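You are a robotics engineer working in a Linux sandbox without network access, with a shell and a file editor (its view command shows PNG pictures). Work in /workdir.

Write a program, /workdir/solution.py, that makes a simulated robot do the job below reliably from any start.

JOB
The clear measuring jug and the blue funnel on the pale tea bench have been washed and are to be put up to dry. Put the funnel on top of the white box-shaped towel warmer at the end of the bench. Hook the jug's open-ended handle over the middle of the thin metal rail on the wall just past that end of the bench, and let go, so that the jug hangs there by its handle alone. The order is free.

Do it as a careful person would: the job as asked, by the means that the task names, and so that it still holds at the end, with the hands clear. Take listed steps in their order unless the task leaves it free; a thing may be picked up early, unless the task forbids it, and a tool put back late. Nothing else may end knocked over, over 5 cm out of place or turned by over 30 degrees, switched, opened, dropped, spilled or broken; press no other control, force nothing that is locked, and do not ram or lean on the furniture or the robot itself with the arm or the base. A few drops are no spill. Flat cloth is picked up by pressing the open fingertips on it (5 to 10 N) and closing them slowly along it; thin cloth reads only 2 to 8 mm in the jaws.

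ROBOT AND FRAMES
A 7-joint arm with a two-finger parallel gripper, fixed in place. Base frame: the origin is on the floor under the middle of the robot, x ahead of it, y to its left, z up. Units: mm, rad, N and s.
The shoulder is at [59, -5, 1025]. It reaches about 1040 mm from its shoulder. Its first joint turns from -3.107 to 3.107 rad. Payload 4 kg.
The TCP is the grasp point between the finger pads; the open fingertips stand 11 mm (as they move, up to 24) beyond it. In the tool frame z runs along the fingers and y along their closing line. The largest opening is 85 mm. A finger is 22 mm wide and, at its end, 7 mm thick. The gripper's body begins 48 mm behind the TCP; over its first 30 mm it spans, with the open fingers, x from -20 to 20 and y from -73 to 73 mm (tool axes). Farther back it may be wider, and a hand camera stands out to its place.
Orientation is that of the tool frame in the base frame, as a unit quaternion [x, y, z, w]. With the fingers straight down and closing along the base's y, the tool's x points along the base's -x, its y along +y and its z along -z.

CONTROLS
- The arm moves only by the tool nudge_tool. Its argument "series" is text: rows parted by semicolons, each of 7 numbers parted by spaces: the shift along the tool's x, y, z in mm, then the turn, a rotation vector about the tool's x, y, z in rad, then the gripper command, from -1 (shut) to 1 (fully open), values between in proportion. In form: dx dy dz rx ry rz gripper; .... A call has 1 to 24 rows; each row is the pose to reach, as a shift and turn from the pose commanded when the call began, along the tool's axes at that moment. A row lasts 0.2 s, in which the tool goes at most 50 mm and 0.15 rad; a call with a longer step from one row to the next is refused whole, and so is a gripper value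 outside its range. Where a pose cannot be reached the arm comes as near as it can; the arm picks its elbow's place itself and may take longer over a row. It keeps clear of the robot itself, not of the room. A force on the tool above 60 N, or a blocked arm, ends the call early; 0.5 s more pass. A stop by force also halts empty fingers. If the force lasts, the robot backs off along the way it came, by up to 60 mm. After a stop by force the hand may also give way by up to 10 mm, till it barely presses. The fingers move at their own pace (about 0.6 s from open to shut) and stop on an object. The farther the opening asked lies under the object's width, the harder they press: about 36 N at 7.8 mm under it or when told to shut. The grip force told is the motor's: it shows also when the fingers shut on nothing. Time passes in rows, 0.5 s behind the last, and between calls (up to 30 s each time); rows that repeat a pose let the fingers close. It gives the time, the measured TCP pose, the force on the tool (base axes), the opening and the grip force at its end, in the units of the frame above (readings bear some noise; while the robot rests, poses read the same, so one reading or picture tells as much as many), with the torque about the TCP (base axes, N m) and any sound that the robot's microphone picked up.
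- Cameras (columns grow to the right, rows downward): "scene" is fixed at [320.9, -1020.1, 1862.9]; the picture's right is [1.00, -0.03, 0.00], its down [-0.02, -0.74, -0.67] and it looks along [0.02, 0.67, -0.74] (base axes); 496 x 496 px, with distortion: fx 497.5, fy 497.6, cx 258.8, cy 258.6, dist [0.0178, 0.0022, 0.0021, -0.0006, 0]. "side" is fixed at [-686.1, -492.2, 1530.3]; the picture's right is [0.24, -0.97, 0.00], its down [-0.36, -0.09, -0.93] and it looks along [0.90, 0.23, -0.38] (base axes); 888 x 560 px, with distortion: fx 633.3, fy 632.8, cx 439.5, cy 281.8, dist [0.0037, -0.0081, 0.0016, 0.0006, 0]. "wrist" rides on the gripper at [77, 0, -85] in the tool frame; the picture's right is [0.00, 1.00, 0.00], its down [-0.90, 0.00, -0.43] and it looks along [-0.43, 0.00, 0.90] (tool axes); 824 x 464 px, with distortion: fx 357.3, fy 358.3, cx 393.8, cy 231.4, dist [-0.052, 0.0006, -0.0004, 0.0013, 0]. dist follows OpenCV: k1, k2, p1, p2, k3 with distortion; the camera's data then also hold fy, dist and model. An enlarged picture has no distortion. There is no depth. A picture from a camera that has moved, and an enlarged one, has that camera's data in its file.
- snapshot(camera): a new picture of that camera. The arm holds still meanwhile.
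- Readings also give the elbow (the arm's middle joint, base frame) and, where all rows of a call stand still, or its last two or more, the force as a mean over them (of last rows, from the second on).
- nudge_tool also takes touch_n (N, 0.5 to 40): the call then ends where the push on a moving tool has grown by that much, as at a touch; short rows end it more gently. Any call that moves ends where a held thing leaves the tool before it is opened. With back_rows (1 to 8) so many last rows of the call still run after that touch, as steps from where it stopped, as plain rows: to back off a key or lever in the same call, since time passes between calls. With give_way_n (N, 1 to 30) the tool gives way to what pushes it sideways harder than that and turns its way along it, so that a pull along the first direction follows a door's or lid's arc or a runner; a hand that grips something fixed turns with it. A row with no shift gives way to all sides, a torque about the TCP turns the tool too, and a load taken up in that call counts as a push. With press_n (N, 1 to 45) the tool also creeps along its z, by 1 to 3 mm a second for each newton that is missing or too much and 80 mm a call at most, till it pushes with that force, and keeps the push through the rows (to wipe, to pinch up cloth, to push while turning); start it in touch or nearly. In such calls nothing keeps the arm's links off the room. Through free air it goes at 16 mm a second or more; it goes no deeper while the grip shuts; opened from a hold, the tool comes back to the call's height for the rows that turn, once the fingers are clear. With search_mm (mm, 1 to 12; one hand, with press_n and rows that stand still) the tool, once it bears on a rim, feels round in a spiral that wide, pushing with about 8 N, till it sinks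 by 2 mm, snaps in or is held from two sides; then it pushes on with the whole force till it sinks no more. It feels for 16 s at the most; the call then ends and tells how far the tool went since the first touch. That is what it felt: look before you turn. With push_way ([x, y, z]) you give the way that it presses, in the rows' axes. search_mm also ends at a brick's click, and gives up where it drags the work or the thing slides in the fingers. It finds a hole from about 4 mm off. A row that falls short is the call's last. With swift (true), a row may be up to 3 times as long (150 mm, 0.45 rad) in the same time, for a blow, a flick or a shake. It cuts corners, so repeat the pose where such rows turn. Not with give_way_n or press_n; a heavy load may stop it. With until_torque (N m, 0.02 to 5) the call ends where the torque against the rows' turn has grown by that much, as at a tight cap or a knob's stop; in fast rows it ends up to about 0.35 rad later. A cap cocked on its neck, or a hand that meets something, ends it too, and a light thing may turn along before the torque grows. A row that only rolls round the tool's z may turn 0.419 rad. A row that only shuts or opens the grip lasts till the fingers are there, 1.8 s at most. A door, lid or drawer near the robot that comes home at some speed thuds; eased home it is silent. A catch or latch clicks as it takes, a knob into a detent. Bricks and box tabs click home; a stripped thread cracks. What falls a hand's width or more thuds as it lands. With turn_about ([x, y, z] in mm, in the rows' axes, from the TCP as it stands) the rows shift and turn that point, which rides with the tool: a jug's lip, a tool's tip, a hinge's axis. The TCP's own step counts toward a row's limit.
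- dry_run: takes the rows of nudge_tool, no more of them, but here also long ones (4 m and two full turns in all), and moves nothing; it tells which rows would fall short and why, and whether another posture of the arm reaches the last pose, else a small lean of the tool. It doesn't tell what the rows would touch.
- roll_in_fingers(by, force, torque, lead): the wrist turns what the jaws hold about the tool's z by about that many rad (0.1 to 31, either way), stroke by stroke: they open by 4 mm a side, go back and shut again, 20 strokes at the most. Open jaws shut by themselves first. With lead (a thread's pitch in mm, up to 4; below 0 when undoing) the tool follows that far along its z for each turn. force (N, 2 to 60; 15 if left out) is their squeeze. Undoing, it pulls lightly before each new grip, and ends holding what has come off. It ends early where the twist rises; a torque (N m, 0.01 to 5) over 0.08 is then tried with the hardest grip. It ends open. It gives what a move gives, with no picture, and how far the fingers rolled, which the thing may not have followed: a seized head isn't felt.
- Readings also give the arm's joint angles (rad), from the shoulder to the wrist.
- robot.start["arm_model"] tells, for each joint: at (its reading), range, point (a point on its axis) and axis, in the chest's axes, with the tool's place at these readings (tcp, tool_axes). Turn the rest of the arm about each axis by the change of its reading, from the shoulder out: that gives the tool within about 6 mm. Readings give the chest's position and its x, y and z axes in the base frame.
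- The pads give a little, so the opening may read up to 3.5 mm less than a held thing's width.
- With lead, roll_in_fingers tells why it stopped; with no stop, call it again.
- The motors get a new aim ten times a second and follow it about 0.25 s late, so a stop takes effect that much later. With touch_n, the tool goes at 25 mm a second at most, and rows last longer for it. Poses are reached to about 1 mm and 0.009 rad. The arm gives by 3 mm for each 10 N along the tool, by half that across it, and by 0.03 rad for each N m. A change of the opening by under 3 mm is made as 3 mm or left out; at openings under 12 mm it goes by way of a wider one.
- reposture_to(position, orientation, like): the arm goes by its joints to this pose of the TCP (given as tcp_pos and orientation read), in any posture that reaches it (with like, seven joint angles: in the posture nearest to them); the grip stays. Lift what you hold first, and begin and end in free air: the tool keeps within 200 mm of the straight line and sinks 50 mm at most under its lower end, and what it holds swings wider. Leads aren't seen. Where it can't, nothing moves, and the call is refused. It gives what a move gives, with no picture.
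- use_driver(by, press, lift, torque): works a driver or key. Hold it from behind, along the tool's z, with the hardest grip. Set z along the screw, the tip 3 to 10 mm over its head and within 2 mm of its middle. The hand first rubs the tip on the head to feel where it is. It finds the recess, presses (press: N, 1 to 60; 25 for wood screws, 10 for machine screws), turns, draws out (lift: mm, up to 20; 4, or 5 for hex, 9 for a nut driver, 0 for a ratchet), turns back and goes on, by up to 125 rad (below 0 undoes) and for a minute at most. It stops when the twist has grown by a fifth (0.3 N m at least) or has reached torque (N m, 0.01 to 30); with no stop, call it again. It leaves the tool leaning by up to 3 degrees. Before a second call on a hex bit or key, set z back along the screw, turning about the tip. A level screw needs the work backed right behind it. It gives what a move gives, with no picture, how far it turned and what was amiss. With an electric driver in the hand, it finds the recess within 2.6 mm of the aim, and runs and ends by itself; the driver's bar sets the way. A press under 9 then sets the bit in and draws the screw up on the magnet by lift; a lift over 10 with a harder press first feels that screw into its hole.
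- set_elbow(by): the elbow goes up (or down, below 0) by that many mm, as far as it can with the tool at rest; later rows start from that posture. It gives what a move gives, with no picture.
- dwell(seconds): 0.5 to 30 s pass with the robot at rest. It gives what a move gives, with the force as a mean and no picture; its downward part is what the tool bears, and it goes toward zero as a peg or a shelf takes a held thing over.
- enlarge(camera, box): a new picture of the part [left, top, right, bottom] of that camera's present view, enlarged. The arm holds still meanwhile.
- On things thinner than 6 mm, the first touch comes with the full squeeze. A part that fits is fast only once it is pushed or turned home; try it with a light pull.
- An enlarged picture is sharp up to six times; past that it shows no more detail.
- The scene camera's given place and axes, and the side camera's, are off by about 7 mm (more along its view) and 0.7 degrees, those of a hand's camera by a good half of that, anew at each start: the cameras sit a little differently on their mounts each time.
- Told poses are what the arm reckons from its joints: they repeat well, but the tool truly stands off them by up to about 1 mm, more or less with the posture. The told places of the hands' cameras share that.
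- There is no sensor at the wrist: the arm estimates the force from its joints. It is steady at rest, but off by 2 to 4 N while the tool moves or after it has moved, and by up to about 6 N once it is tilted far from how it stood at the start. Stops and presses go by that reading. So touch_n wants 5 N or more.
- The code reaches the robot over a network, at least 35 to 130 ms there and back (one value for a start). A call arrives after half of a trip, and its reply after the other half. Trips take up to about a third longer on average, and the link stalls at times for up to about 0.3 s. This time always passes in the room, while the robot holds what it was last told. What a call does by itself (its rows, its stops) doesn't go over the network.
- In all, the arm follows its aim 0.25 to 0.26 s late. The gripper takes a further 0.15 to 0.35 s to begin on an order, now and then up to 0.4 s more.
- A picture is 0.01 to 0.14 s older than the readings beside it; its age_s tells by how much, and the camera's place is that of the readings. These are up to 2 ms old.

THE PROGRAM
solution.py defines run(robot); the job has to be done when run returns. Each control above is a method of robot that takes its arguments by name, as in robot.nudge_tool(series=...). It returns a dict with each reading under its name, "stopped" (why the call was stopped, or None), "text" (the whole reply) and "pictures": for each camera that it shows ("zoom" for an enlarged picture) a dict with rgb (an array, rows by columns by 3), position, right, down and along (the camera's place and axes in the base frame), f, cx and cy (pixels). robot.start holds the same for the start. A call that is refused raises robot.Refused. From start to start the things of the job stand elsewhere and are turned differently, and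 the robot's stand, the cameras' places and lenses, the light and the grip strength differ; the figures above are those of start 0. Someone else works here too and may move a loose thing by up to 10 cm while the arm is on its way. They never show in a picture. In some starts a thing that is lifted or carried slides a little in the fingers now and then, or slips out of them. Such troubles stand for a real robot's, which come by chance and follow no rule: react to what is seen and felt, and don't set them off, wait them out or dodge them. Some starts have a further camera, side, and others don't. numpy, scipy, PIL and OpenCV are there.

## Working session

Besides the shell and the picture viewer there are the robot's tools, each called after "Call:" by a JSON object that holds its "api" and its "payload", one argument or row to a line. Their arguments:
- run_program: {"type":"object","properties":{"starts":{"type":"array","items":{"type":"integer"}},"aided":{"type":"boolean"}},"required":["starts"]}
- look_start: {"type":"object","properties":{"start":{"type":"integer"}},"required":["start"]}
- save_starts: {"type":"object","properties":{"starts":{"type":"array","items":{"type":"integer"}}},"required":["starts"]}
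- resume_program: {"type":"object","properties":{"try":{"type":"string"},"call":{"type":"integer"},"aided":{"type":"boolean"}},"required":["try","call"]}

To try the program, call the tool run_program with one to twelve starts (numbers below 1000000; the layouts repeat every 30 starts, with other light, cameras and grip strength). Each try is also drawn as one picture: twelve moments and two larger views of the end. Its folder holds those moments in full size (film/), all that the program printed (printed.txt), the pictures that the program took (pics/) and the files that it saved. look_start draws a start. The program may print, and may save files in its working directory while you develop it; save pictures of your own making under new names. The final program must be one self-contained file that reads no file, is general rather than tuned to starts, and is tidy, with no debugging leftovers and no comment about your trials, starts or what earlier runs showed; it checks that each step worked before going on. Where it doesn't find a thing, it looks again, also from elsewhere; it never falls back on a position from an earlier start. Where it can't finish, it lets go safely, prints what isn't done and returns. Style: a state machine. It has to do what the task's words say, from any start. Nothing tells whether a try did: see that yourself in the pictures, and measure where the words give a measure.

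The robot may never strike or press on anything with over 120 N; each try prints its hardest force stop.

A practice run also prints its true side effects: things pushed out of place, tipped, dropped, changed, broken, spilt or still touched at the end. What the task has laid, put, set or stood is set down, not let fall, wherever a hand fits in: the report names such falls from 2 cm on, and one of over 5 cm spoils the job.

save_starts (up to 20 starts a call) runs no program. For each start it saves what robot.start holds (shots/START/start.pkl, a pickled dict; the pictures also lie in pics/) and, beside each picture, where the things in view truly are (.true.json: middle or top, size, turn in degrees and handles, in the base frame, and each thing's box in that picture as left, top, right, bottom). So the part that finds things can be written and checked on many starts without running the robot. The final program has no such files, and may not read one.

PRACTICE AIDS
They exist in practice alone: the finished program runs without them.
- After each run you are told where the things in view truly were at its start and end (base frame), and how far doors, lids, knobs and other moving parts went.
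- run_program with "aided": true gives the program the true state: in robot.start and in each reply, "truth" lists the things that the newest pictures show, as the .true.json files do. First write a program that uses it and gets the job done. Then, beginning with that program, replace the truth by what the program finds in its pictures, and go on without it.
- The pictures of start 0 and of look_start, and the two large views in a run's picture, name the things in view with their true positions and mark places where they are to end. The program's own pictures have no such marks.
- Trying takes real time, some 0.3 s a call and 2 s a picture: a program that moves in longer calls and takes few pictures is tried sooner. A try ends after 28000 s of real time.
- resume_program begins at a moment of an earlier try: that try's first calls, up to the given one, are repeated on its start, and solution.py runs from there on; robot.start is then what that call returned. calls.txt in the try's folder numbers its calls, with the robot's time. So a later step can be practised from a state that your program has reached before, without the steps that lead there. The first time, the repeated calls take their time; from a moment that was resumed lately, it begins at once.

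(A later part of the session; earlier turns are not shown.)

```bash
cd /workdir/dev && ls && cat build.sh && wc -l p*.py && cat p0_base.py p1_shapes.py
```

```text
aided1.py
aided_old.py
bak
brief.sh
build.sh
debug.py
e1.py
e2.py
e3.py
ed.py
lib0.py
lib1.py
mounts.pkl
p0_base.py
p1_shapes.py
p2_vision.py
p3_find.py
p4_arm.py
p5_things.py
p6_job.py
slides.sh
t1.py
t10.py
t11.py
t12.py
t13.py
t14.py
t15.py
t16.py
t17.py
t18.py
t2.py
t3.py
t4.py
t5.py
t6.py
t7.py
t8.py
t9.py
tools.py
x_force.py
x_grip.py
#!/bin/bash
# build.sh [extra files]: concatenates the parts into solution.py
cd /workdir/dev
python - "$@" <<'PY'
import glob,sys
s='\n\n\n'.join(open(f).read().strip('\n') for f in sorted(glob.glob('p[0-9]_*.py')))+'\n'
for f in sys.argv[1:]: s+=open(f).read()
open('/workdir/solution.py','w').write(s); compile(s,'solution.py','exec'); print(len(s.splitlines()),'lines')
PY
   98 p0_base.py
  179 p1_shapes.py
  112 p2_vision.py
   72 p3_find.py
  255 p4_arm.py
   78 p5_things.py
  366 p6_job.py
 1160 total
"""Hang the measuring jug on the wall rail and put the funnel on the towel warmer.

Everything is found in pictures of the wrist camera, by matching the outlines
of simple shape models to the pictures' edges. Lengths are in mm, angles in
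rad, and a pose is a 4 x 4 matrix in the base frame.
"""
import copy
import enum
import itertools

import cv2
import numpy as np
from scipy.spatial.transform import Rotation

# ------------------------------------------------------------------ geometry

X, Y, Z = np.eye(3)
DEG = np.pi / 180


def unit(v):
    v = np.asarray(v, float)
    return v / (np.linalg.norm(v, axis=-1, keepdims=True) + 1e-12)


def wrap(angle):
    return (angle + np.pi) % (2 * np.pi) - np.pi


def level(angle):
    """The horizontal direction with that bearing."""
    return np.array([np.cos(angle), np.sin(angle), 0.0])


def bearing(v):
    return np.arctan2(v[1], v[0])


def shift(v):
    pose = np.eye(4)
    pose[:3, 3] = v
    return pose


def turn(rotvec, about=(0, 0, 0)):
    pose = np.eye(4)
    pose[:3, :3] = Rotation.from_rotvec(rotvec).as_matrix()
    pose[:3, 3] = about - pose[:3, :3] @ about
    return pose


def displacements(rows):
    """Poses from rows of a shift and a rotation vector."""
    poses = np.tile(np.eye(4), (len(rows), 1, 1))
    poses[:, :3, 3] = rows[:, :3]
    poses[:, :3, :3] = Rotation.from_rotvec(rows[:, 3:]).as_matrix()
    return poses


def frame(origin, z, x):
    """The pose with this z axis whose x axis is nearest to x."""
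    z = unit(z)
    x = unit(x - z * (x @ z))
    pose = shift(origin)
    pose[:3, :3] = np.column_stack([x, np.cross(z, x), z])
    return pose


def inverse(pose):
    return np.linalg.inv(pose)


def place(pose):
    return pose[:3, 3]


def apply(pose, points):
    return np.asarray(points, float) @ pose[:3, :3].T + pose[:3, 3]


def rotvec(pose):
    return Rotation.from_matrix(pose[:3, :3]).as_rotvec()


def apart(a, b):
    """Distance and angle between two poses."""
    return np.linalg.norm(place(a) - place(b)), np.linalg.norm(rotvec(inverse(a) @ b))


def lean(pose):
    """The angle between the pose's z axis and the vertical."""
    return np.arccos(np.clip(pose[2, 2], -1, 1))


def corners(xs, ys, zs):
    return np.array(list(itertools.product(xs, ys, zs)), float)


# -------------------------------------------------------------------- shapes
# A shape takes the eye's place in the thing's own frame and gives the outline
# seen from there, as rows of a point, its tangent and its weight.

def curve(points, weight=1.0):
    points = np.asarray(points, float)
    return np.c_[points, unit(np.gradient(points, axis=0)), np.full(len(points), weight)]


def line(start, end, count, weight=1.0):
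    return curve(np.linspace(start, end, count), weight)


def ring(radius, height, count):
    return curve([radius * level(2 * np.pi * k / count) + height * Z for k in range(count)])


class Surface:
    """A tube-like skin given as a stack of closed rings."""

    def __init__(self, rings):
        self.points = np.asarray(rings, float)
        self.next = np.roll(self.points, -1, axis=1)
        around = self.next - np.roll(self.points, 1, axis=1)
        self.normals = unit(np.cross(around, np.gradient(self.points, axis=0)))

    def silhouette(self, eye, weight=1.0):
        facing = ((self.points - eye) * self.normals).sum(axis=2)
        after = np.roll(facing, -1, axis=1)
        turning = facing * after < 0
        share = (facing[turning] / (facing - after)[turning])[:, None]
        points = self.points[turning] * (1 - share) + self.next[turning] * share
        normals = self.normals[turning] * (1 - share) + np.roll(self.normals, -1, 1)[turning] * share
        return np.c_[points, unit(np.cross(normals, points - eye)), np.full(len(points), weight)]


def lathe(radii, heights):
    """A surface round the z axis; radii has a row per height and a column per bearing."""
    angles = np.linspace(0, 2 * np.pi, radii.shape[1], endpoint=False)
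    return Surface(np.stack([radii * np.cos(angles), radii * np.sin(angles),
                             np.broadcast_to(heights, radii.shape)], axis=2))


# The hand, in the tool frame.

def finger_shape(eye):
    """The edges of the open fingers' pads."""
    right = np.vstack([line((11, 44.4, 6), (11, 44.4, -25.4), 14),
                       line((11, 49.6, 6), (11, 49.6, -25.4), 14),
                       line((-10.5, 42.6, 5), (-10.5, 42.6, -25.4), 20),
                       line((-6, 42.6, 10.9), (6, 42.6, 10.9), 8),
                       line((10.2, 43.5, 9.4), (10.2, 48.5, 9.4), 8),
                       line((11, 45.3, -26.4), (11, 48.7, -26.4), 6)])
    return np.vstack([right, right * (1, -1, 1, 1, -1, 1, 1)])


def fingertip(opening):
    """How far the fingertips stand beyond the TCP."""
    return 24 - 13 * (opening / 85) ** 2


def finger_parts(opening):
    """The convex parts of the hand that stand in the camera's view."""
    inner, tip = opening / 2, fingertip(opening)
    for side in (-1, 1):
        root = corners((-14, 14), (side * (inner + 1), side * (inner + 30)), [tip - 42])
        yield corners((-12, 12), (side * (inner - 1), side * (inner + 13)), (tip + 1, tip - 42))
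        yield np.vstack([root, corners((-20, 20), (side * 7, side * 70), [-75])])
    yield corners((-15, 15), (-25, 25), (-50, -75))


def hand_balls(opening):
    """Balls (x, y, z, radius) that cover the hand and its cameras."""
    inner, tip = opening / 2, fingertip(opening)
    side = np.array([(0, inner + 5, tip - 10, 13), (0, inner + 16, tip - 46, 20),
                     (0, 52 + inner / 4, -72, 16), (58, 26, -152, 22)])
    middle = [(0, 0, -72, 28), (82, 0, -100, 18), (-36, 0, -103, 26)]
    middle += [(0, 0, z, 40) for z in range(-125, -290, -40)]
    return np.vstack([middle, side, side * (1, -1, 1, 1)])


# The jug: origin in the middle of its base, z up, x toward the handle.

JUG_HEIGHT = 145.0
JUG_SLOT = 73.0                         # x of the middle of the gap between body and handle
JUG_HOOK = np.array([81.0, 0, 118.0])   # where the rail lies in the bend of the handle
JUG_HANG_TILT = 38                      # degrees by which it leans when it hangs
JUG_BALLS = np.array([(0, 0, 45, 54), (0, 0, 95, 58), (-64, 0, 136, 12), (76, 0, 134, 13)]
                     + [(94, 0, z, 12) for z in (32, 65, 100, 130)]
                     + [(*(r * level(a))[:2], z, 18) for r, z in ((37, 14), (46, 131))
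                        for a in np.arange(8) * np.pi / 4])


def jug_radius(z):
    return 50 + 10 * z / JUG_HEIGHT


def jug_body():
    z = np.linspace(2, JUG_HEIGHT, 14)[:, None]
    from_spout = np.linspace(-np.pi, np.pi, 48, endpoint=False)
    spout = 13 * np.exp(-(from_spout / 0.33) ** 2) * np.clip(1 - (JUG_HEIGHT - z) / 42, 0, 1) ** 2
    return lathe(jug_radius(z) + spout, z)


def jug_handle():
    bend = [(80 + 14 * np.sin(a), 0, 122 + 14 * np.cos(a)) for a in np.linspace(0, np.pi / 2, 8)]
    spine = curve([(x, 0, 136) for x in range(62, 80, 3)] + bend
                  + [(94, 0, z) for z in range(112, 30, -10)])[:, None]
    angles = np.linspace(0, 2 * np.pi, 16, endpoint=False)[:, None]
    return Surface(spine[..., :3] + 11.7 * np.cos(angles) * Y
                   + 5.8 * np.sin(angles) * np.cross(spine[..., 3:6], Y))


JUG_BODY, JUG_HANDLE = jug_body(), jug_handle()
JUG_RIMS = np.vstack([curve(JUG_BODY.points[-1]), curve(JUG_BODY.points[0, ::2])])


def jug_shape(eye):
    return np.vstack([JUG_RIMS, JUG_BODY.silhouette(eye), JUG_HANDLE.silhouette(eye)])


# The funnel: origin in the middle of its mouth, z along its stem.

STEM_TAPER = 0.09       # width lost per length
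FUNNEL_BALLS = np.array([(0, 0, 32, 32), (0, 0, 68, 12), (0, 0, 85, 10), (0, 0, 101, 10), (0, 0, 117, 10)]
                        + [(*(50 * level(a))[:2], 10, 12) for a in np.arange(12) * np.pi / 6])


def funnel_body():
    z = np.linspace(7, 125, 20)[:, None]
    return lathe(np.repeat(np.interp(z, (6, 72.5, 125), (58, 8.2, 5.7)), 32, axis=1), z)


FUNNEL_BODY = funnel_body()
FUNNEL_RIMS = np.vstack([ring(58, 5.5, 40), ring(4.3, 125, 10)])


def funnel_shape(eye):
    return np.vstack([FUNNEL_RIMS, FUNNEL_BODY.silhouette(eye)])


# The towel warmer: origin in the middle of its top, x toward the wall.

WARMER_HEIGHT = 340.0
WARMER_FRONT, WARMER_BACK, WARMER_SIDE = -166.0, 138.0, 207.0


def warmer_shape(eye):
    front, back, side, door_gap, door_foot = WARMER_FRONT, WARMER_BACK, WARMER_SIDE, -137, -281
    edges = [line((x, 10 - side, -3), (x, side - 10, -3), 20) for x in (front, door_gap, back)]
    edges += [line((front + 10, y, -3), (back - 10, y, -3), 20) for y in (-side, side)]
    if eye[0] < front:
        edges += [line((front, y, -10), (front, y, door_foot), 10) for y in (-side, side)]
        edges += [line((front, -side, door_foot), (front, side, door_foot), 20)]
    return np.vstack(edges)


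# The rail: origin in the middle of its bar, x toward the wall.

RAIL_RADIUS, RAIL_END, RAIL_TO_WALL = 9.0, 305.0, 65.0


def bar_shape(eye, end=160.0):
    """A length of shiny bar: two edges, streaks on the side that mirrors the room, none beside it."""
    across = unit(np.cross(Y, eye)) * RAIL_RADIUS
    bands = {-1.45: -1.0, -1: 1.5, -0.65: 0.5, -0.3: 0.5, 0: 0.5, 1: 1.5, 1.45: -0.6}
    return np.vstack([line(across * offset - end * Y, across * offset + end * Y, 14, weight)
                      for offset, weight in bands.items()])


def rail_shape(eye):
    """The whole bar, with its two posts and their round wall plates."""
    parts = [bar_shape(eye, RAIL_END - 5)]
    plate = apply(turn(np.pi / 2 * Y), ring(22.5, RAIL_TO_WALL - 2, 24)[:, :3])
    for post in (-287.5 * Y, 287.5 * Y):
        across = 8 * unit(np.cross(X, eye - post))
        parts += [curve(post + plate)]
        parts += [line(post + 14 * X + a, post + 48 * X + a, 8) for a in (across, -across)]
    return np.vstack(parts)
```

```bash
cd /workdir/dev && cat p4_arm.py
```

```text
# -------------------------------------------------------------------- motion

WIDEST = 85.0       # opening of the fingers
CLEARANCE = 30.0    # kept from everything on the longer ways
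WRIST = 310.0       # from the wrist's bend to the TCP
LINK_RADIUS = 60.0
FAR = 3000.0


class Trouble(Exception):
    """A step didn't work."""


class Box:
    """A solid block, given by its extent in a frame."""

    def __init__(self, pose, xs, ys, zs):
        low, high = np.transpose([xs, ys, zs])
        self.into, self.half = inverse(pose @ shift((low + high) / 2)), (high - low) / 2

    def distance(self, points):
        out = np.abs(apply(self.into, points)) - self.half
        return np.linalg.norm(out.clip(0), axis=-1) + out.max(axis=-1).clip(None, 0)


class Lump:
    """A loose thing, as the balls that cover it."""

    def __init__(self, pose, balls):
        self.middles, self.radii = apply(pose, balls[:, :3]), balls[:, 3]

    def distance(self, points):
        return (np.linalg.norm(points[..., None, :] - self.middles, axis=-1) - self.radii).min(axis=-1)


class Room:
    """What the arm has to keep clear of."""

    def __init__(self):
        base = np.eye(4)
        self.solids = {
            "stand": Box(base, (-150, 170), (-130, 260), (0, 760)),
            "column": Box(base, (0, 120), (-60, 60), (0, 1090)),
            "mast": Box(base, (-65, -5), (170, 230), (0, FAR)),
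            # Until they are seen, the wall and the bench count as being close by.
            "wall": Box(base, (565, FAR), (-FAR, FAR), (0, FAR)),
            "bench": Box(base, (0, FAR), (-FAR, -260), (0, 1220)),
        }
        self.work_space = self.solids["bench"]      # where someone may put a loose thing

    def set_rail(self, rail):
        self.solids.update({
            "wall": Box(rail, (RAIL_TO_WALL, FAR), (-FAR, FAR), (-FAR, FAR)),
            "rail": Box(rail, (-RAIL_RADIUS, FAR), (-RAIL_END, RAIL_END), (-RAIL_RADIUS, RAIL_RADIUS)),
            "light switch": Box(rail, (35, FAR), (-400, -280), (200, 330)),
        })

    def set_warmer(self, warmer):
        sides, foot = (-WARMER_SIDE - 3, WARMER_SIDE + 3), -WARMER_HEIGHT
        self.solids.update({
            "warmer": Box(warmer, (WARMER_FRONT, FAR), sides, (foot, 0)),
            "door handle": Box(warmer, (WARMER_FRONT - 48, 0), (-185, -155), (-200, -65)),
            "bench": Box(warmer, (-380, FAR), (-FAR, 230), (-FAR, foot)),
            "rest of the bench": Box(warmer, (-380, FAR), (-FAR, -400), (foot, FAR)),
        })
        self.work_space = Box(warmer, (-400, FAR), (-FAR, 250), (foot, foot + JUG_HEIGHT))

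    def set_thing(self, thing, pose):
        self.solids[thing.name] = Lump(pose, thing.balls)

    def forget_thing(self, thing):
        self.solids.pop(thing.name, None)

    def gaps(self, balls):
        """The gap that each set of balls leaves to each solid, and lastly to the work space."""
        return np.stack([(body.distance(balls[..., :3]) - balls[..., 3]).min(axis=-1)
                         for body in (*self.solids.values(), self.work_space)], axis=-1)

    def clearance(self, balls):
        """The least gap that each set of balls leaves to anything solid."""
        return self.gaps(balls)[..., :-1].min(axis=-1)


def placed(poses, balls):
    """The balls as they lie at a pose, or at each of several."""
    middles = balls[:, :3] @ poses[..., :3, :3].swapaxes(-1, -2) + poses[..., None, :3, 3]
    return np.concatenate([middles, np.broadcast_to(balls[:, 3:], middles.shape[:-1] + (1,))], -1)


class Chain:
    """The arm's kinematics."""

    def __init__(self, start):
        model, axes = start["arm_model"], np.array(start["chest axes"])
        chest, tool_axes = frame(start["chest position"], axes[2], axes[0]), np.array(model["tool_axes"])
        self.rest = np.array(model["at"])
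        self.low, self.high = np.transpose(model["range"]) + np.array([[0.08], [-0.08]])
        self.points, self.axes = apply(chest, model["point"]), unit(model["axis"]) @ axes
        self.tool = chest @ frame(model["tcp"], tool_axes[2], tool_axes[0])
        self.shoulder = self.points[1]

    def forward(self, postures):
        """For each posture: the tool's pose, and each joint's place and axis."""
        angles = np.atleast_2d(postures) - self.rest
        link, points, axes = np.tile(np.eye(4), (len(angles), 1, 1)), [], []
        for point, axis, angle in zip(self.points, self.axes, angles.T):
            points.append(link[:, :3, :3] @ point + link[:, :3, 3])
            axes.append(link[:, :3, :3] @ axis)
            link = link @ shift(point) @ displacements(np.outer(angle, [0, 0, 0, *axis])) @ shift(-point)
        return link @ self.tool, np.stack(points, axis=1), np.stack(axes, axis=1)

    def posture(self, pose):
        """The joint angles that reach a pose with the elbow on top, or None."""
        heading = bearing(apply(pose, -WRIST * Z) - self.shoulder)
        roll = wrap(bearing(pose[:3, 0] + pose[:3, 2]) - heading)
        joints, free = np.array([heading, 0.2, 0, 1.5, 0, 1.2, roll]), [0, 1, 3, 4, 5, 6]
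        for _ in range(50):
            (tool,), (points,), (axes,) = self.forward(joints)
            error = np.r_[(place(pose) - place(tool)) / WRIST, rotvec(pose @ inverse(tool))]
            if np.linalg.norm(error) < 1e-3:
                flipped = joints * (1, 1, 1, 1, 1, -1, 1) + (0, 0, 0, 0, np.pi, 0, np.pi)
                allowed = [j for j in wrap(np.array([joints, flipped]))
                           if np.all((self.low < j) & (j < self.high)) and abs(j[4]) < 2.2]
                return min(allowed, key=lambda j: abs(j[4]), default=None)
            slopes = np.c_[np.cross(axes, place(tool) - points) / WRIST, axes][free]
            step = np.linalg.solve(slopes @ slopes.T + 1e-3 * np.eye(6), slopes @ error)
            joints[free] += step / max(1, np.abs(step).max() / 0.4)
        return None


def between(start, end, step=40.0):
    """Evenly spaced poses on the straight way, without the start."""
    distance, angle = apart(start, end)
    count = int(max(distance / step, angle / min(0.13, step / 150))) + 1
    change = inverse(start) @ end
    shares = np.arange(1, count + 1) / count
    return start @ displacements(np.outer(shares, np.r_[place(change), rotvec(change)]))


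class Arm:
    """Moves the arm clear of the room, works the fingers and takes pictures."""

    def __init__(self, robot, room):
        self.robot, self.room, self.chain = robot, room, Chain(robot.start)
        self.mount, self.finger_pictures = MOUNT, []
        self.asked = WIDEST             # the opening last asked for
        self.load = np.zeros((0, 4))    # the held thing's balls in the tool frame
        self.random = np.random.default_rng(0)
        self.read(robot.start)

    def read(self, reply):
        self.pose = shift(reply["tcp_pos"]) @ turn(Rotation.from_quat(reply["orientation"]).as_rotvec())
        self.joints, self.opening = np.array(reply["joint angles"]), reply["grip_width"]

    def call(self, control, **arguments):
        """Run a control that moves; tells whether a touch ended it."""
        reply = control(**arguments)
        self.read(reply)
        touched = "as much as was asked" in (reply["stopped"] or "")
        if reply["stopped"] and not touched:
            raise Trouble(reply["stopped"])
        return touched

    def picture(self):
        """A new wrist picture. The first few also tell where the camera sits on the hand."""
        rows, columns = self.robot.start["pictures"]["wrist"]["rgb"].shape[:2]
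        shot = self.robot.enlarge(camera="wrist", box=[0, 0, columns, rows])["pictures"]["zoom"]
        picture = Picture(shot, camera_pose(shot) @ inverse(MOUNT), self.mount, self.opening)
        if len(self.finger_pictures) < 4 and self.opening > WIDEST - 1.5:
            self.finger_pictures.append(picture)
            self.mount = find_mount(self.finger_pictures)
            for earlier in self.finger_pictures:
                earlier.set_mount(self.mount)
        return picture

    def follow(self, poses, **options):
        """Go through poses that lie close together; tells whether a touch ended it."""
        for first in range(0, len(poses), 24):
            changes = inverse(self.pose) @ poses[first:first + 24]
            rows = [(*place(change), *rotvec(change), 2 * self.asked / WIDEST - 1) for change in changes]
            series = ";".join(" ".join(f"{value:.4f}" for value in row) for row in rows)
            if self.call(self.robot.nudge_tool, series=series, **options):
                return True
        if apart(self.pose, poses[-1])[0] > 8:
            raise Trouble("the arm fell short")
        return False

    def glide(self, pose, step=20.0, **options):
        return self.follow(between(self.pose, pose, step), **options)

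    def set_opening(self, opening):
        if opening != self.asked or self.opening < opening - 5:
            self.asked = opening
            self.follow(np.array([self.pose] * 3))

    def hand_at(self, poses):
        """The balls that cover the hand and its load at each pose."""
        return placed(poses, np.vstack([hand_balls(self.opening), self.load]))

    def arm_at(self, postures):
        """The balls that cover the whole arm and its load in each posture."""
        tools, points, _ = self.chain.forward(postures)
        links = np.concatenate([np.linspace(points[:, 2], points[:, 3], 4, axis=1),
                                np.linspace(points[:, 3], points[:, 5], 6, axis=1)], axis=1)
        return np.concatenate([self.hand_at(tools), np.insert(links, 3, LINK_RADIUS, -1)], axis=1)

    def reaches(self, pose, gap=20.0):
        posture = self.chain.posture(pose)
        return posture is not None and self.room.clearance(self.arm_at(posture))[0] > gap

    def route(self, goal):
        """Postures that lead to the goal through free air, with as small a detour as is found.

        What is close at either end of the way may be close only near that end.
        """
        random = self.random
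        at_start, at_goal = self.room.gaps(self.arm_at([self.joints, goal])) - 2
        for size in np.linspace(0, 1, 1500):
            count = int(np.ceil(2 * size))
            shares = np.sort(random.uniform(size=(count, 1)) + size * random.normal(0, 0.3, (count, 7)), 0)
            vias = self.joints + shares.clip(0, 1) * (goal - self.joints)
            vias += np.sqrt(size) * random.normal(0, (0.3, 0.4, 0, 0.4, 0.3, 0.5, 0.3), (count, 7))
            stops = [self.joints, *vias.clip(self.chain.low, self.chain.high), goal]
            path = np.vstack([np.linspace(a, b, 25) for a, b in zip(stops, stops[1:])])
            from_start, from_goal = (np.abs(path - end)[:, :6].max(axis=1)[:, None] for end in (path[0], goal))
            wanted = np.minimum(at_start + 60 * from_start, at_goal + 60 * from_goal)
            if np.all(self.room.gaps(self.arm_at(path)) >= np.minimum(wanted, CLEARANCE)):
                return stops[1:]
        raise Trouble("no free way was found")

    def swing(self, posture, pose=None):
        """Move by the joints, in stretches over which the tool's way is nearly straight."""
        steps = int(np.abs(posture - self.joints).sum() / 0.04) + 2
        tools = self.chain.forward(np.linspace(self.joints, posture, steps))[0]
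        way = tools[:, :3, 3]
        if np.abs(way - np.linspace(way[0], way[-1], steps)).max() > 45:
            self.swing((self.joints + posture) / 2)
            self.swing(posture, pose)
            return
        pose = tools[-1] if pose is None else pose
        try:
            self.call(self.robot.reposture_to, position=place(pose).tolist(), like=posture.tolist(),
                      orientation=Rotation.from_matrix(pose[:3, :3]).as_quat().tolist())
        except self.robot.Refused:
            self.follow(tools[1:])

    def travel(self, pose):
        goal = self.chain.posture(pose)
        if goal is None:
            raise Trouble("a place is out of reach")
        for via in self.route(goal)[:-1]:
            self.swing(via)
        self.swing(goal, pose)
```

```bash
cd /workdir/dev && cat p5_things.py
```

```text
# -------------------------------------------------------------------- things
# A hold is the tool's pose in the thing's frame. Each comes with a cost, in
# mm of clearance that it is worth to do without it.

class Jug:
    """Pinched by its rim, with the camera over the handle."""

    name, task = "jug", "the jug is not hung on the rail"
    shape, balls = staticmethod(jug_shape), JUG_BALLS
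    opening = 43.0                          # of the fingers on their way in,
    narrowest, widest = 1.0, 12.0           # and when they are shut on it
    standing = np.array([3, 3, 1.5, 0, 0, 0.04])    # how far off it may be where it stands
    highest_hold = JUG_HEIGHT - 10          # a hold that has slid beyond this is unsafe
    way_out = np.array([0, 0, -1.0])        # the hand's way to and from the hold, in the tool frame

    @staticmethod
    def find(pictures, surface, area):
        groups = standing_guesses(surface, area, 8, np.arange(0, 360, 12) * DEG)
        return search(jug_shape, pictures, groups, (4, 4, 1, 0, 0, 0.1), keep=8)

    @classmethod
    def find_again(cls, pictures, pose):
        """Fit the body near a pose, then try the handle all round it."""
        body, _ = search_near(jug_shape, pictures, pose, cls.standing)
        turned = [[body @ turn(yaw * Z)] for yaw in np.arange(0, 360, 3) * DEG]
        return search(jug_shape, pictures, turned, cls.standing)

    @staticmethod
    def find_in_hand(arm, held, narrowed):
        """Its pose in the tool frame; it counts as having slid where that fits clearly better."""
        pictures, pivot = [arm.picture()], shift(120 * Z)
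        pose = pictures[0].tool @ held
        stayed, low = refine(jug_shape, pictures, pose, (0.5, 0.5, 1, 0.005, 0.005, 0.005), (1,), pivot)
        slid, high = search_near(jug_shape, pictures, pose, (3, 3, 14, 0.03, 0.06, 0.16), pivot)
        if max(low, high) < FAINT:
            return held
        return inverse(pictures[0].tool) @ (slid if high > low + 0.03 else stayed)

    @staticmethod
    def holds(pose):
        for side, from_handle in itertools.product((-1, 1), range(60, 121, 10)):
            outward = level(side * from_handle * DEG)
            yield (frame(55 * outward + (JUG_HEIGHT - 25) * Z, -Z - 0.07 * outward, side * np.cross(outward, Z)),
                   0.3 * abs(from_handle - 90))


class Funnel:
    """Held by its stem, with the hand aslant so that it reaches the warmer's top."""

    name, task = "funnel", "the funnel is not on the towel warmer"
    shape, balls = staticmethod(funnel_shape), FUNNEL_BALLS
    opening = 45.0
    narrowest, widest = 5.0, 22.0
    standing = np.array([3, 3, 1.5, 0, 0, 0])
    highest_hold = 113.0
    way_out = np.array([0.45, 0, -0.9])

    @staticmethod
    def find(pictures, surface, area):
        return search(funnel_shape, pictures, standing_guesses(surface, area, 4, [0]), (3, 3, 1, 0, 0, 0))

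    @classmethod
    def find_again(cls, pictures, pose):
        return search_near(funnel_shape, pictures, pose, cls.standing)

    @staticmethod
    def find_in_hand(arm, held, narrowed):
        """The stem tapers, so the fingers close in as it slides down between them."""
        return held @ shift(-narrowed / STEM_TAPER * Z)

    @staticmethod
    def holds(pose):
        for heading, slant in itertools.product(range(-100, 1, 10), (50, 55, 60, 70, 80)):
            along = np.sin(slant * DEG) * level(heading * DEG - bearing(pose[:3, 0])) - np.cos(slant * DEG) * Z
            yield (frame(96 * Z - 9 * along, along, Z),
                   0.1 * abs(heading + 70) + 0.1 * (slant - 56) ** 2)
```

```bash
cd /workdir/dev && cat p6_job.py
```

```text
# ----------------------------------------------------------------------- job

# Survey views: heading, the camera's distance from the shoulder, its height, its pitch.
WALL_VIEWS = [(0, 340, 1270, 60), (0, 410, 1380, 75), (25, 380, 1330, 60), (-20, 380, 1330, 60)]
WARMER_VIEWS = [(-35, 400, 1470, 67), (-62, 430, 1480, 67), (-45, 460, 1480, 70), (-55, 380, 1450, 60)]
# Views of a place: heading, counted from the place's bearing from the robot; pitch; distance.
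RAIL_VIEWS = [(-10, 82, 260), (0, 58, 270), (-20, 70, 300), (10, 70, 250)]
BENCH_VIEWS = [(-15, 80, 520), (20, 68, 450), (0, 62, 480), (50, 70, 420), (-30, 75, 450)]
CLOSE_VIEWS = [(-15, 85, 300), (25, 68, 300), (0, 72, 300), (50, 70, 300), (-10, 58, 320), (10, 58, 320)]
TOP_VIEWS = [(-20, 58, 360), (20, 58, 360), (0, 64, 340), (-30, 55, 380)]
# Where loose things are sought: x and y ranges in the warmer's frame.
BENCH_AREA, TOP_AREA = ((-390, -200), (-320, 220)), ((-144, 144), (-192, 192))
ATTEMPTS = 6        # setbacks allowed for the survey and for each thing
TOUCH = 5.5         # N


def view(target, heading, pitch, distance):
    """The tool's pose for an upright picture of a point; angles in degrees."""
    along = np.cos(pitch * DEG) * level(heading * DEG) - np.sin(pitch * DEG) * Z
    return frame(target - distance * along, along, level((heading - 90) * DEG)) @ inverse(MOUNT)


def views(target, table):
    return [view(target, bearing(target) / DEG + aside, pitch, distance) for aside, pitch, distance in table]


class State(enum.Enum):
    FIND_RAIL = enum.auto()
    FIND_WARMER = enum.auto()
    NEXT_THING = enum.auto()
    LOCATE = enum.auto()
    APPROACH = enum.auto()
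    GRIP = enum.auto()
    LIFT = enum.auto()
    CARRY_TO_RAIL = enum.auto()
    HOOK = enum.auto()
    CARRY_TO_WARMER = enum.auto()
    SET_DOWN = enum.auto()
    LET_GO = enum.auto()
    CHECK = enum.auto()
    RECOVER = enum.auto()
    PUT_BACK = enum.auto()
    END = enum.auto()


class Job:
    """The state machine: the method named after a state does its step and gives the next state."""

    def __init__(self, robot):
        self.robot, self.room = robot, Room()
        self.arm = Arm(robot, self.room)
        self.rail = self.warmer = self.bench = None
        self.waiting, self.done = [Jug, Funnel], []
        self.thing = None       # the thing in work
        self.stand = None       # its pose on the bench
        self.held = None        # its pose in the tool frame while the fingers hold it,
        self.held_width = 0.0   # and their opening when that was measured
        self.way_in = []        # the tool's poses on the last stretch to where it is to stay
        self.setbacks = 0

    def run(self):
        state = State.FIND_RAIL
        while state is not State.END:
            try:
                state = getattr(self, state.name.lower())()
            except (Trouble, self.robot.Refused) as trouble:
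                print(f"{state.name}: {trouble}")
                self.setbacks += 1
                state = State.RECOVER if self.setbacks < 2 * ATTEMPTS else State.END
        left = [thing.task for thing in (Jug, Funnel) if thing not in self.done]
        print("Not done: " + "; ".join(left) if left else "The jug hangs on the rail and the funnel is on the warmer.")

    # States

    def find_rail(self):
        rough = self.seek("rail", rail_shape, self.survey_views(WALL_VIEWS), find_rail, HINTED)
        self.room.set_rail(rough)
        self.rail = self.seek("rail", rail_shape, views(place(rough), RAIL_VIEWS),
                              lambda pictures: find_rail_again(pictures, rough), FAINT)
        self.room.set_rail(self.rail)
        return State.FIND_WARMER

    def find_warmer(self):
        rough = self.seek("towel warmer", warmer_shape, self.survey_views(WARMER_VIEWS),
                          lambda pictures: find_warmer(pictures, self.rail[:3, 0]), HINTED)
        self.warmer = self.seek("towel warmer", warmer_shape, views(place(rough), TOP_VIEWS),
                                lambda pictures: find_warmer_again(pictures, rough), PLAIN)
        self.bench = self.warmer @ shift(-WARMER_HEIGHT * Z)
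        self.room.set_warmer(self.warmer)
        return State.NEXT_THING

    def next_thing(self):
        if not self.waiting:
            return State.END
        self.thing, self.setbacks = self.waiting.pop(0), 0
        return State.LOCATE

    def locate(self):
        thing = self.thing
        self.arm.set_opening(WIDEST)
        rough = self.seek(thing.name, thing.shape, views(apply(self.bench, (-290, 60, 50)), BENCH_VIEWS),
                          self.scan_bench, PLAIN)
        self.stand = self.seek(thing.name, thing.shape, views(apply(rough, 60 * Z), CLOSE_VIEWS),
                               lambda pictures: thing.find_again(pictures, rough), PLAIN)
        return State.APPROACH

    def approach(self):
        """Close in by stages, looking at each whether the thing is still in its place."""
        thing, arm = self.thing, self.arm
        arm.set_opening(thing.opening)
        hold = self.choose_hold()
        arm.travel(self.stand @ hold @ shift(130 * thing.way_out))
        for distance, leeway in ((70, 8), (0, 5)):
            if arm.glide(self.stand @ hold @ shift(distance * thing.way_out), touch_n=8):
                raise Trouble("the fingers met something")
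            seen, score = search_near(thing.shape, [arm.picture()], self.stand,
                                      thing.standing * (1, 1, 0, 0, 0, 1))
            if score < PLAIN or apart(seen, self.stand)[0] > leeway:
                raise Trouble(f"the {thing.name} is not where it was")
            self.stand = seen
        arm.glide(self.stand @ hold)
        return State.GRIP

    def grip(self):
        self.arm.set_opening(0)
        if not self.thing.narrowest < self.arm.opening < self.thing.widest:
            raise Trouble(f"the fingers did not shut on the {self.thing.name} as they should")
        self.room.forget_thing(self.thing)
        self.held, self.held_width = inverse(self.arm.pose) @ self.stand, self.arm.opening
        self.look_in_hand()
        return State.LIFT

    def lift(self):
        """Up by stages, checking the hold at each."""
        way = self.choose_way_up()
        # Should it have to go back, then to a spot with free air above it.
        self.stand = shift((place(way[1]) - place(self.arm.pose)) * (1, 1, 0)) @ self.stand
        for stage in np.array_split(way, 3):
            self.arm.follow(stage)
            self.look_in_hand()
            if self.hold_is_unsafe():
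                raise Trouble(f"the {self.thing.name} has slid in the fingers")
        return self.carry_state()

    def carry_to_rail(self):
        self.arm.travel(self.tool_for(self.on_rail(15, 170, -20)))
        return State.HOOK

    def hook(self):
        """Lower the handle's open end behind the rail until the rail lies in its bend."""
        arm = self.arm
        for tilt, height in ((15, -10), (12, 60), (28, 100)):
            self.look_in_hand()
            self.way_in.append(arm.pose)
            if arm.glide(self.tool_for(self.on_rail(tilt, JUG_SLOT, height)), touch_n=8):
                raise Trouble("the jug met something on its way over the rail")
        self.lower(lambda jug: apply(jug, JUG_HOOK)[2] - place(self.rail)[2])
        jug = arm.pose @ self.held
        if np.hypot(*apply(inverse(self.rail) @ jug, JUG_HOOK)[::2]) > 12:
            raise Trouble("the rail is not in the handle's bend")
        swing = turn((lean(jug) - (JUG_HANG_TILT - 4) * DEG) * self.rail[:3, 1], place(self.rail))
        arm.glide(swing @ arm.pose, step=5, touch_n=8)
        return State.LET_GO

    def carry_to_warmer(self):
        self.carry_over(self.warmer)
        return State.SET_DOWN

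    def set_down(self):
        self.way_in.append(self.arm.pose)
        self.stand_on(self.warmer)
        return State.LET_GO

    def let_go(self):
        self.release()
        return State.CHECK

    def check(self):
        """See, with the hand clear, that the thing stays where it belongs."""
        thing, self.way_in = self.thing, []
        self.arm.set_opening(WIDEST)
        if thing is Jug:
            poses, find = views(place(self.rail) - 20 * Z, RAIL_VIEWS), self.scan_rail
        else:
            poses, find = views(place(self.warmer) + 40 * Z, TOP_VIEWS), self.scan_top
        pose = self.seek(f"{thing.name} in its place", thing.shape, poses, find, PLAIN)
        self.room.set_thing(thing, pose)
        self.done.append(thing)
        return State.NEXT_THING

    def recover(self):
        """Get back into free air, then try again or give this thing up."""
        if self.thing is None:
            return State.FIND_RAIL if self.may_retry() else State.END
        if not self.holding():
            self.release()
            if self.way_in or self.setbacks == ATTEMPTS:
                return State.CHECK
            return State.LOCATE if self.may_retry() else State.NEXT_THING
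        while self.way_in:
            self.arm.glide(self.way_in.pop(), touch_n=15)
        if not self.may_retry() or self.near_stand():
            return State.PUT_BACK
        return self.carry_state()

    def put_back(self):
        """Stand the held thing where it was taken from, to take a new hold or to leave it."""
        if not self.near_stand():
            self.carry_over(self.stand)
        self.stand_on(self.stand)
        self.release()
        return State.LOCATE if self.may_retry() else State.NEXT_THING

    # Conditions

    def may_retry(self):
        return self.setbacks < ATTEMPTS

    def holding(self):
        return self.held is not None and self.arm.opening > self.thing.narrowest

    def hold_is_unsafe(self):
        return place(inverse(self.held))[2] > self.thing.highest_hold

    def near_stand(self):
        return apart(self.arm.pose @ self.held, self.stand)[0] < 190

    # Looking

    def survey_views(self, table):
        foot = self.arm.chain.shoulder * (1, 1, 0)
        return [view(foot + out * level(heading * DEG) + height * Z, heading, pitch, 0)
                for heading, out, height, pitch in table]

    def seek(self, name, shape, poses, find, least_match):
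        """Look from one pose after another, until two pictures both show what is sought."""
        pictures = []
        for pose in filter(self.arm.reaches, poses):
            self.arm.travel(pose)
            pictures = pictures[-1:] + [self.arm.picture()]
            if len(pictures) == 2:
                found, _ = find(pictures)
                if all(match(shape, [picture], found, 1) >= least_match for picture in pictures):
                    return found
        raise Trouble(f"the {name} was not seen")

    def scan_bench(self, pictures):
        """Note what stands on the bench as being in the way; gives the find for the thing in work."""
        finds = {thing: thing.find(pictures, self.bench, BENCH_AREA)
                 for thing in (Jug, Funnel) if thing not in self.done}
        for thing, (pose, score) in finds.items():
            if score >= BOLD:
                self.room.set_thing(thing, pose)
        return finds[self.thing]

    def scan_rail(self, pictures):
        hanging = self.on_rail(JUG_HANG_TILT, JUG_HOOK[0], JUG_HOOK[2])
        return search_near(jug_shape, pictures, hanging, (2, 20, 2, 0.05, 0.06, 0.1), shift(JUG_HOOK))

    def scan_top(self, pictures):
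        return Funnel.find(pictures, self.warmer, TOP_AREA)

    def look_in_hand(self):
        """Check the hold, and measure how the thing sits in the fingers now."""
        thing, arm = self.thing, self.arm
        if not self.holding():
            raise Trouble(f"the {thing.name} is not in the fingers")
        self.held = thing.find_in_hand(arm, self.held, self.held_width - arm.opening)
        self.held_width, arm.load = arm.opening, placed(self.held, thing.balls)

    # Handling

    def choose_hold(self):
        """The hold within reach that leaves the hand the most room."""
        thing, arm = self.thing, self.arm
        self.room.forget_thing(thing)
        rated = []
        for hold, cost in thing.holds(self.stand):
            postures = [arm.chain.posture(self.stand @ hold @ shift(back * thing.way_out)) for back in (0, 45, 90, 130)]
            if all(p is not None for p in postures) and np.ptp(postures, axis=0).max() < 1.5:
                gap = self.room.clearance(arm.arm_at(postures)).min()
                if gap > 2:
                    wrist_bend = min(np.abs(postures)[:, 5].min(), 0.4)
                    rated.append((min(gap, CLEARANCE) + 0.01 * gap + 20 * wrist_bend - cost, hold))
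        self.room.set_thing(thing, self.stand)
        if not rated:
            raise Trouble(f"the hand can't get at the {thing.name}")
        return max(rated, key=lambda entry: entry[0])[1]

    def choose_way_up(self):
        """The straight way up with the most room that keeps the held thing over the bench."""
        arm = self.arm
        rated = []
        for aside, heading in itertools.product(range(0, 126, 25), range(90, 271, 30)):
            way = between(arm.pose, shift(aside * level(heading * DEG) + 120 * Z) @ arm.pose, 12)
            if arm.reaches(way[-1], 5):
                x, y, _ = place(inverse(self.bench) @ way[-1] @ self.held)
                overhang = max(-320 - x, y - 170, 0)
                tightness = np.exp(-self.room.clearance(arm.hand_at(way)) / 15).mean()
                rated.append((tightness + 0.01 * overhang + 0.001 * aside, way))
        if not rated:
            raise Trouble("there is no room to lift")
        return min(rated, key=lambda entry: entry[0])[1]

    def carry_state(self):
        return State.CARRY_TO_RAIL if self.thing is Jug else State.CARRY_TO_WARMER

    def tool_for(self, pose):
        """The tool's pose that puts the held thing at a pose."""
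        return pose @ inverse(self.held)

    def on_rail(self, tilt, x, z):
        """The jug's pose, base tilted toward the wall (degrees), with the rail's middle at its point x, z."""
        return self.rail @ turn(-tilt * DEG * Y) @ shift((-x, 0, -z))

    def carry_over(self, spot):
        """Bring the held thing upright over a spot, the hand coming from the robot's side."""
        above = shift(50 * Z) @ spot
        if self.thing is Funnel:
            heading = bearing(place(spot) - self.arm.chain.shoulder)
            above = above @ turn((heading - bearing(self.tool_for(above)[:3, 2])) * Z)
        tools = (self.tool_for(above @ turn(yaw * DEG * Z)) for yaw in (0, 20, -20, 40, -40, 60))
        tool = next((tool for tool in tools if self.arm.reaches(tool, -5)), None)
        if tool is None:
            raise Trouble("the place to set it down is out of reach")
        self.arm.travel(tool)

    def stand_on(self, spot):
        """Lower the held thing, upright, until the surface at a spot bears it."""
        self.look_in_hand()
        upright = frame(place(spot) + 18 * Z, Z, (self.arm.pose @ self.held)[:3, 0])
        self.arm.glide(self.tool_for(upright), touch_n=8)
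        self.lower(lambda pose: place(pose)[2] - place(spot)[2])

    def lower(self, gap):
        """Go down to a touch that comes where it is due, or twice at one height.

        gap gives, for a pose of the held thing, how far it still has to go.
        """
        arm = self.arm
        for _ in range(4):
            before = gap(arm.pose @ self.held)
            if not arm.glide(shift(-(before + 16) * Z) @ arm.pose, step=2, touch_n=TOUCH):
                break
            self.look_in_hand()
            left = gap(arm.pose @ self.held)
            if left < 8 or before - left < 3:
                return
        raise Trouble(f"the {self.thing.name} did not come to rest where it should")

    def release(self):
        """Open the fingers and draw them back the way that they point."""
        arm = self.arm
        if self.holding():
            self.room.set_thing(self.thing, arm.pose @ self.held)
        self.held, arm.load = None, arm.load[:0]
        arm.set_opening(max(self.thing.opening, arm.asked))
        for distance in (110, 80, 50):
            away = arm.pose @ shift(distance * self.thing.way_out)
            if arm.reaches(away, -5):
                arm.glide(away, step=12)
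                break


def run(robot):
    Job(robot).run()
```

```bash
cd /workdir/dev && cat p2_vision.py p3_find.py
```

```text
# -------------------------------------------------------------------- vision

MOUNT = frame((76.7, 0, -85), (-0.43, 0, 0.903), Y)   # the wrist camera in the tool frame
EDGE_WAYS = 12      # edge directions told apart
UNSEEN = 0.12       # match counted for an outline point that a picture can't show
HINTED, FAINT, PLAIN, BOLD = 0.16, 0.2, 0.25, 0.3       # grades of a match


def edge_kernels():
    v, u = np.mgrid[-7:8, -7:8]
    for angle in np.arange(EDGE_WAYS) * np.pi / EDGE_WAYS:
        along = u * np.cos(angle) + v * np.sin(angle)
        across = v * np.cos(angle) - u * np.sin(angle)
        kernel = across * np.exp(-across ** 2 / 2 - along ** 2 / 12.5)
        yield (2 * kernel / np.abs(kernel).sum()).astype(np.float32)


def camera_pose(shot):
    return frame(shot["position"], shot["along"], np.asarray(shot["right"]))


class Picture:
    """A distortion-free wrist picture, with the poses of the camera and the tool."""

    def __init__(self, shot, tool, mount, opening):
        self.rgb = np.asarray(shot["rgb"])
        self.focal, self.middle = shot["f"], np.array([shot["cx"], shot["cy"]])
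        self.tool, self.opening = tool, opening
        self.edge_maps = {}
        self.set_mount(mount)

    def set_mount(self, mount):
        self.camera = self.tool @ mount
        hand = np.zeros(self.rgb.shape[:2], np.uint8)
        for part in finger_parts(self.opening):
            pixels = self.project(apply(self.tool, part)).astype(np.int32)
            cv2.fillConvexPoly(hand, cv2.convexHull(pixels), 1)
        self.hand = hand > 0

    def from_tool(self):
        """This picture with the tool frame as its world, and the camera where it is meant to be."""
        view = copy.copy(self)
        view.tool, view.camera = np.eye(4), MOUNT
        return view

    def project(self, points):
        local = apply(inverse(self.camera), points)
        return self.middle + self.focal * local[..., :2] / np.maximum(local[..., 2:], 1.0)

    def edges(self, slack):
        """For each direction, how clearly (0 to 1) an edge runs within slack pixels.

        Contrast counts relative to its neighbourhood, so that the faint outline
        of a clear thing weighs as much as a bold one and soft shadows drop out.
        """
        if not self.edge_maps:
            grey = self.rgb.astype(np.float32).mean(axis=2)
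            slopes = np.array([np.abs(cv2.filter2D(grey, -1, k)) for k in edge_kernels()])
            around = cv2.GaussianBlur(slopes.max(axis=0), (0, 0), 4) + 0.15
            clear = np.clip((slopes / around - 1) / 1.2, 0, 1)
            self.edge_maps[0] = (255 * clear).astype(np.uint8)
        if slack not in self.edge_maps:
            spread = [cv2.GaussianBlur(m.astype(np.float32), (0, 0), slack) * np.hypot(1, slack)
                      for m in self.edge_maps[0]]
            self.edge_maps[slack] = np.minimum(spread, 255).astype(np.uint8)
        return self.edge_maps[slack]

    def match(self, shape, poses, slack):
        """How well the shape's outline meets edges, for each of some neighbouring poses."""
        eye = poses[0, :3, :3].T @ (place(self.camera) - poses[:, :3, 3].mean(axis=0))
        points, tangents, weights = np.split(shape(eye).T.astype(np.float32), [3, 6])
        seen_from = (inverse(self.camera) @ poses).astype(np.float32)
        x, y, z = (seen_from[:, :3, :3] @ points + seen_from[:, :3, 3:]).swapaxes(0, 1)
        dx, dy, dz = (seen_from[:, :3, :3] @ tangents).swapaxes(0, 1)
        depth = np.maximum(z, 1)
        way = np.rint(np.arctan2(dy * z - y * dz, dx * z - x * dz) * (EDGE_WAYS / np.pi))
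        u = np.rint(float(self.middle[0]) + self.focal * x / depth).astype(int)
        v = np.rint(float(self.middle[1]) + self.focal * y / depth).astype(int)
        rows, columns = self.hand.shape
        seen = (z > 20) & (u >= 0) & (u < columns) & (v >= 0) & (v < rows)
        u, v = u * seen, v * seen
        if shape is not finger_shape:
            seen &= ~self.hand[v, u]
        found = self.edges(slack)[way.astype(int) % EDGE_WAYS, v, u] / 255
        return np.where(seen, found, UNSEEN) @ weights[0] / weights.clip(0).sum()


def match(shape, pictures, poses, slack):
    poses = np.reshape(poses, (-1, 4, 4))
    return np.mean([picture.match(shape, poses, slack) for picture in pictures], axis=0)


def refine(shape, pictures, pose, spread, slacks=(4, 2, 1), about=np.eye(4)):
    """Climb from a pose to the best match nearby; gives that pose and its match.

    spread holds the expected errors, three shifts and three turns, in the frame
    `about` (relative to the shape). A zero holds that freedom fixed.
    """
    random = np.random.default_rng(0)
    best, scatter = np.zeros(6), np.eye(6)
    for slack in np.repeat(slacks, 6):
        tries = best + random.standard_normal((160, 6)) @ np.linalg.cholesky(scatter).T
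        tries[0] = best
        poses = pose @ about @ displacements(tries * spread) @ inverse(about)
        scores = match(shape, pictures, poses, slack)
        top = np.argsort(0.001 * (tries ** 2).sum(axis=1) - scores)[:20]
        steps = tries[top] - best
        scatter = 0.4 * scatter + 0.6 * steps.T @ steps / len(top) + 1e-4 * np.eye(6)
        best = tries[top[:8]].mean(axis=0)
    return poses[top[0]], scores[top[0]]


def search(shape, pictures, groups, spread, keep=4, about=np.eye(4)):
    """The best pose and its match, refined from the best few of many guesses.

    The guesses come in groups of neighbours that show much the same outline.
    """
    groups = [np.array(group) for group in groups]
    scores = np.concatenate([match(shape, pictures, group, 4) for group in groups])
    guesses = np.concatenate(groups)
    found = []
    for _ in range(keep):
        guess = guesses[scores.argmax()]
        found.append(refine(shape, pictures, guess, spread, about=about))
        scores[np.abs((guesses - guess) * (80, 80, 80, 1)).max(axis=(1, 2)) < 3 * max(spread)] = -1
    return max(found, key=lambda result: result[1])


def search_near(shape, pictures, pose, spread, about=np.eye(4)):
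    """Like search, for a thing that is within about `spread` (see refine) of a pose."""
    tries = np.random.default_rng(1).standard_normal((12000, 6)) * spread
    tries[:6000] *= np.linspace(0, 1, 6000)[:, None]
    guesses = pose @ about @ displacements(tries) @ inverse(about)
    return search(shape, pictures, [guesses], np.minimum(spread, [2] * 3 + [0.025] * 3), 8, about)


def grid(xs, ys, zs, pose=np.eye(4)):
    """Copies of a pose, shifted to every point of a grid."""
    offsets = corners(xs, ys, zs)
    return displacements(np.c_[offsets, 0 * offsets]) @ pose


def find_mount(pictures):
    """The camera's true pose in the tool frame, from where the open fingers show."""
    views = [picture.from_tool() for picture in pictures]
    steps = np.arange(-12, 13, 1.5)
    guesses = grid(steps, steps, steps)
    guess = guesses[match(finger_shape, views, guesses, 2).argmax()]
    hand, _ = refine(finger_shape, views, guess, [1.5] * 3 + [0.004] * 3, (2, 1, 0, 0), MOUNT)
    return inverse(hand) @ MOUNT


def find_rail(pictures):
    """Look for a level bar across the space ahead of the robot."""
    heights = np.arange(850, 1250, 6)
    groups = [grid(np.arange(x, x + 60, 6), [0], heights[k:k + 12], turn(yaw * Z))
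              for x in range(480, 840, 60) for k in range(0, len(heights), 12)
              for yaw in np.arange(-6, 7, 3) * DEG]
    return find_rail_again(pictures, search(bar_shape, pictures, groups, (3, 0, 3, 0, 0, 0.02))[0])


def find_rail_again(pictures, pose):
    """Fit the bar near a pose, then try the posts all along it."""
    bar, _ = search_near(bar_shape, pictures, pose, (4, 0, 4, 0, 0, 0.01))
    along = bar @ grid([0], np.arange(-400, 400, 3), [0])
    return search(rail_shape, pictures, np.array_split(along, 10), (2, 4, 2, 0, 0, 0.005))


def find_warmer(pictures, wall):
    """Look for the warmer's box, square to the wall, on the robot's right."""
    heights, square = np.arange(1060, 1221, 10), turn(bearing(wall) * Z)
    groups = [grid([x], np.arange(-850, -300, 10), heights, square) for x in range(300, 750, 8)]
    return search(warmer_shape, pictures, groups, (5, 5, 5, 0, 0, 0.01), keep=6)


def find_warmer_again(pictures, pose):
    return search_near(warmer_shape, pictures, pose, (6, 6, 8, 0, 0, 0.01))


def standing_guesses(surface, area, step, yaws):
    """Upright poses all over an area (x range, y range) of a surface, in groups."""
    block = np.arange(0, 96, step)
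    return [surface @ grid(x + block, y + block, [0], turn(yaw * Z))
            for x in range(*area[0], 96) for y in range(*area[1], 96) for yaw in yaws]
```

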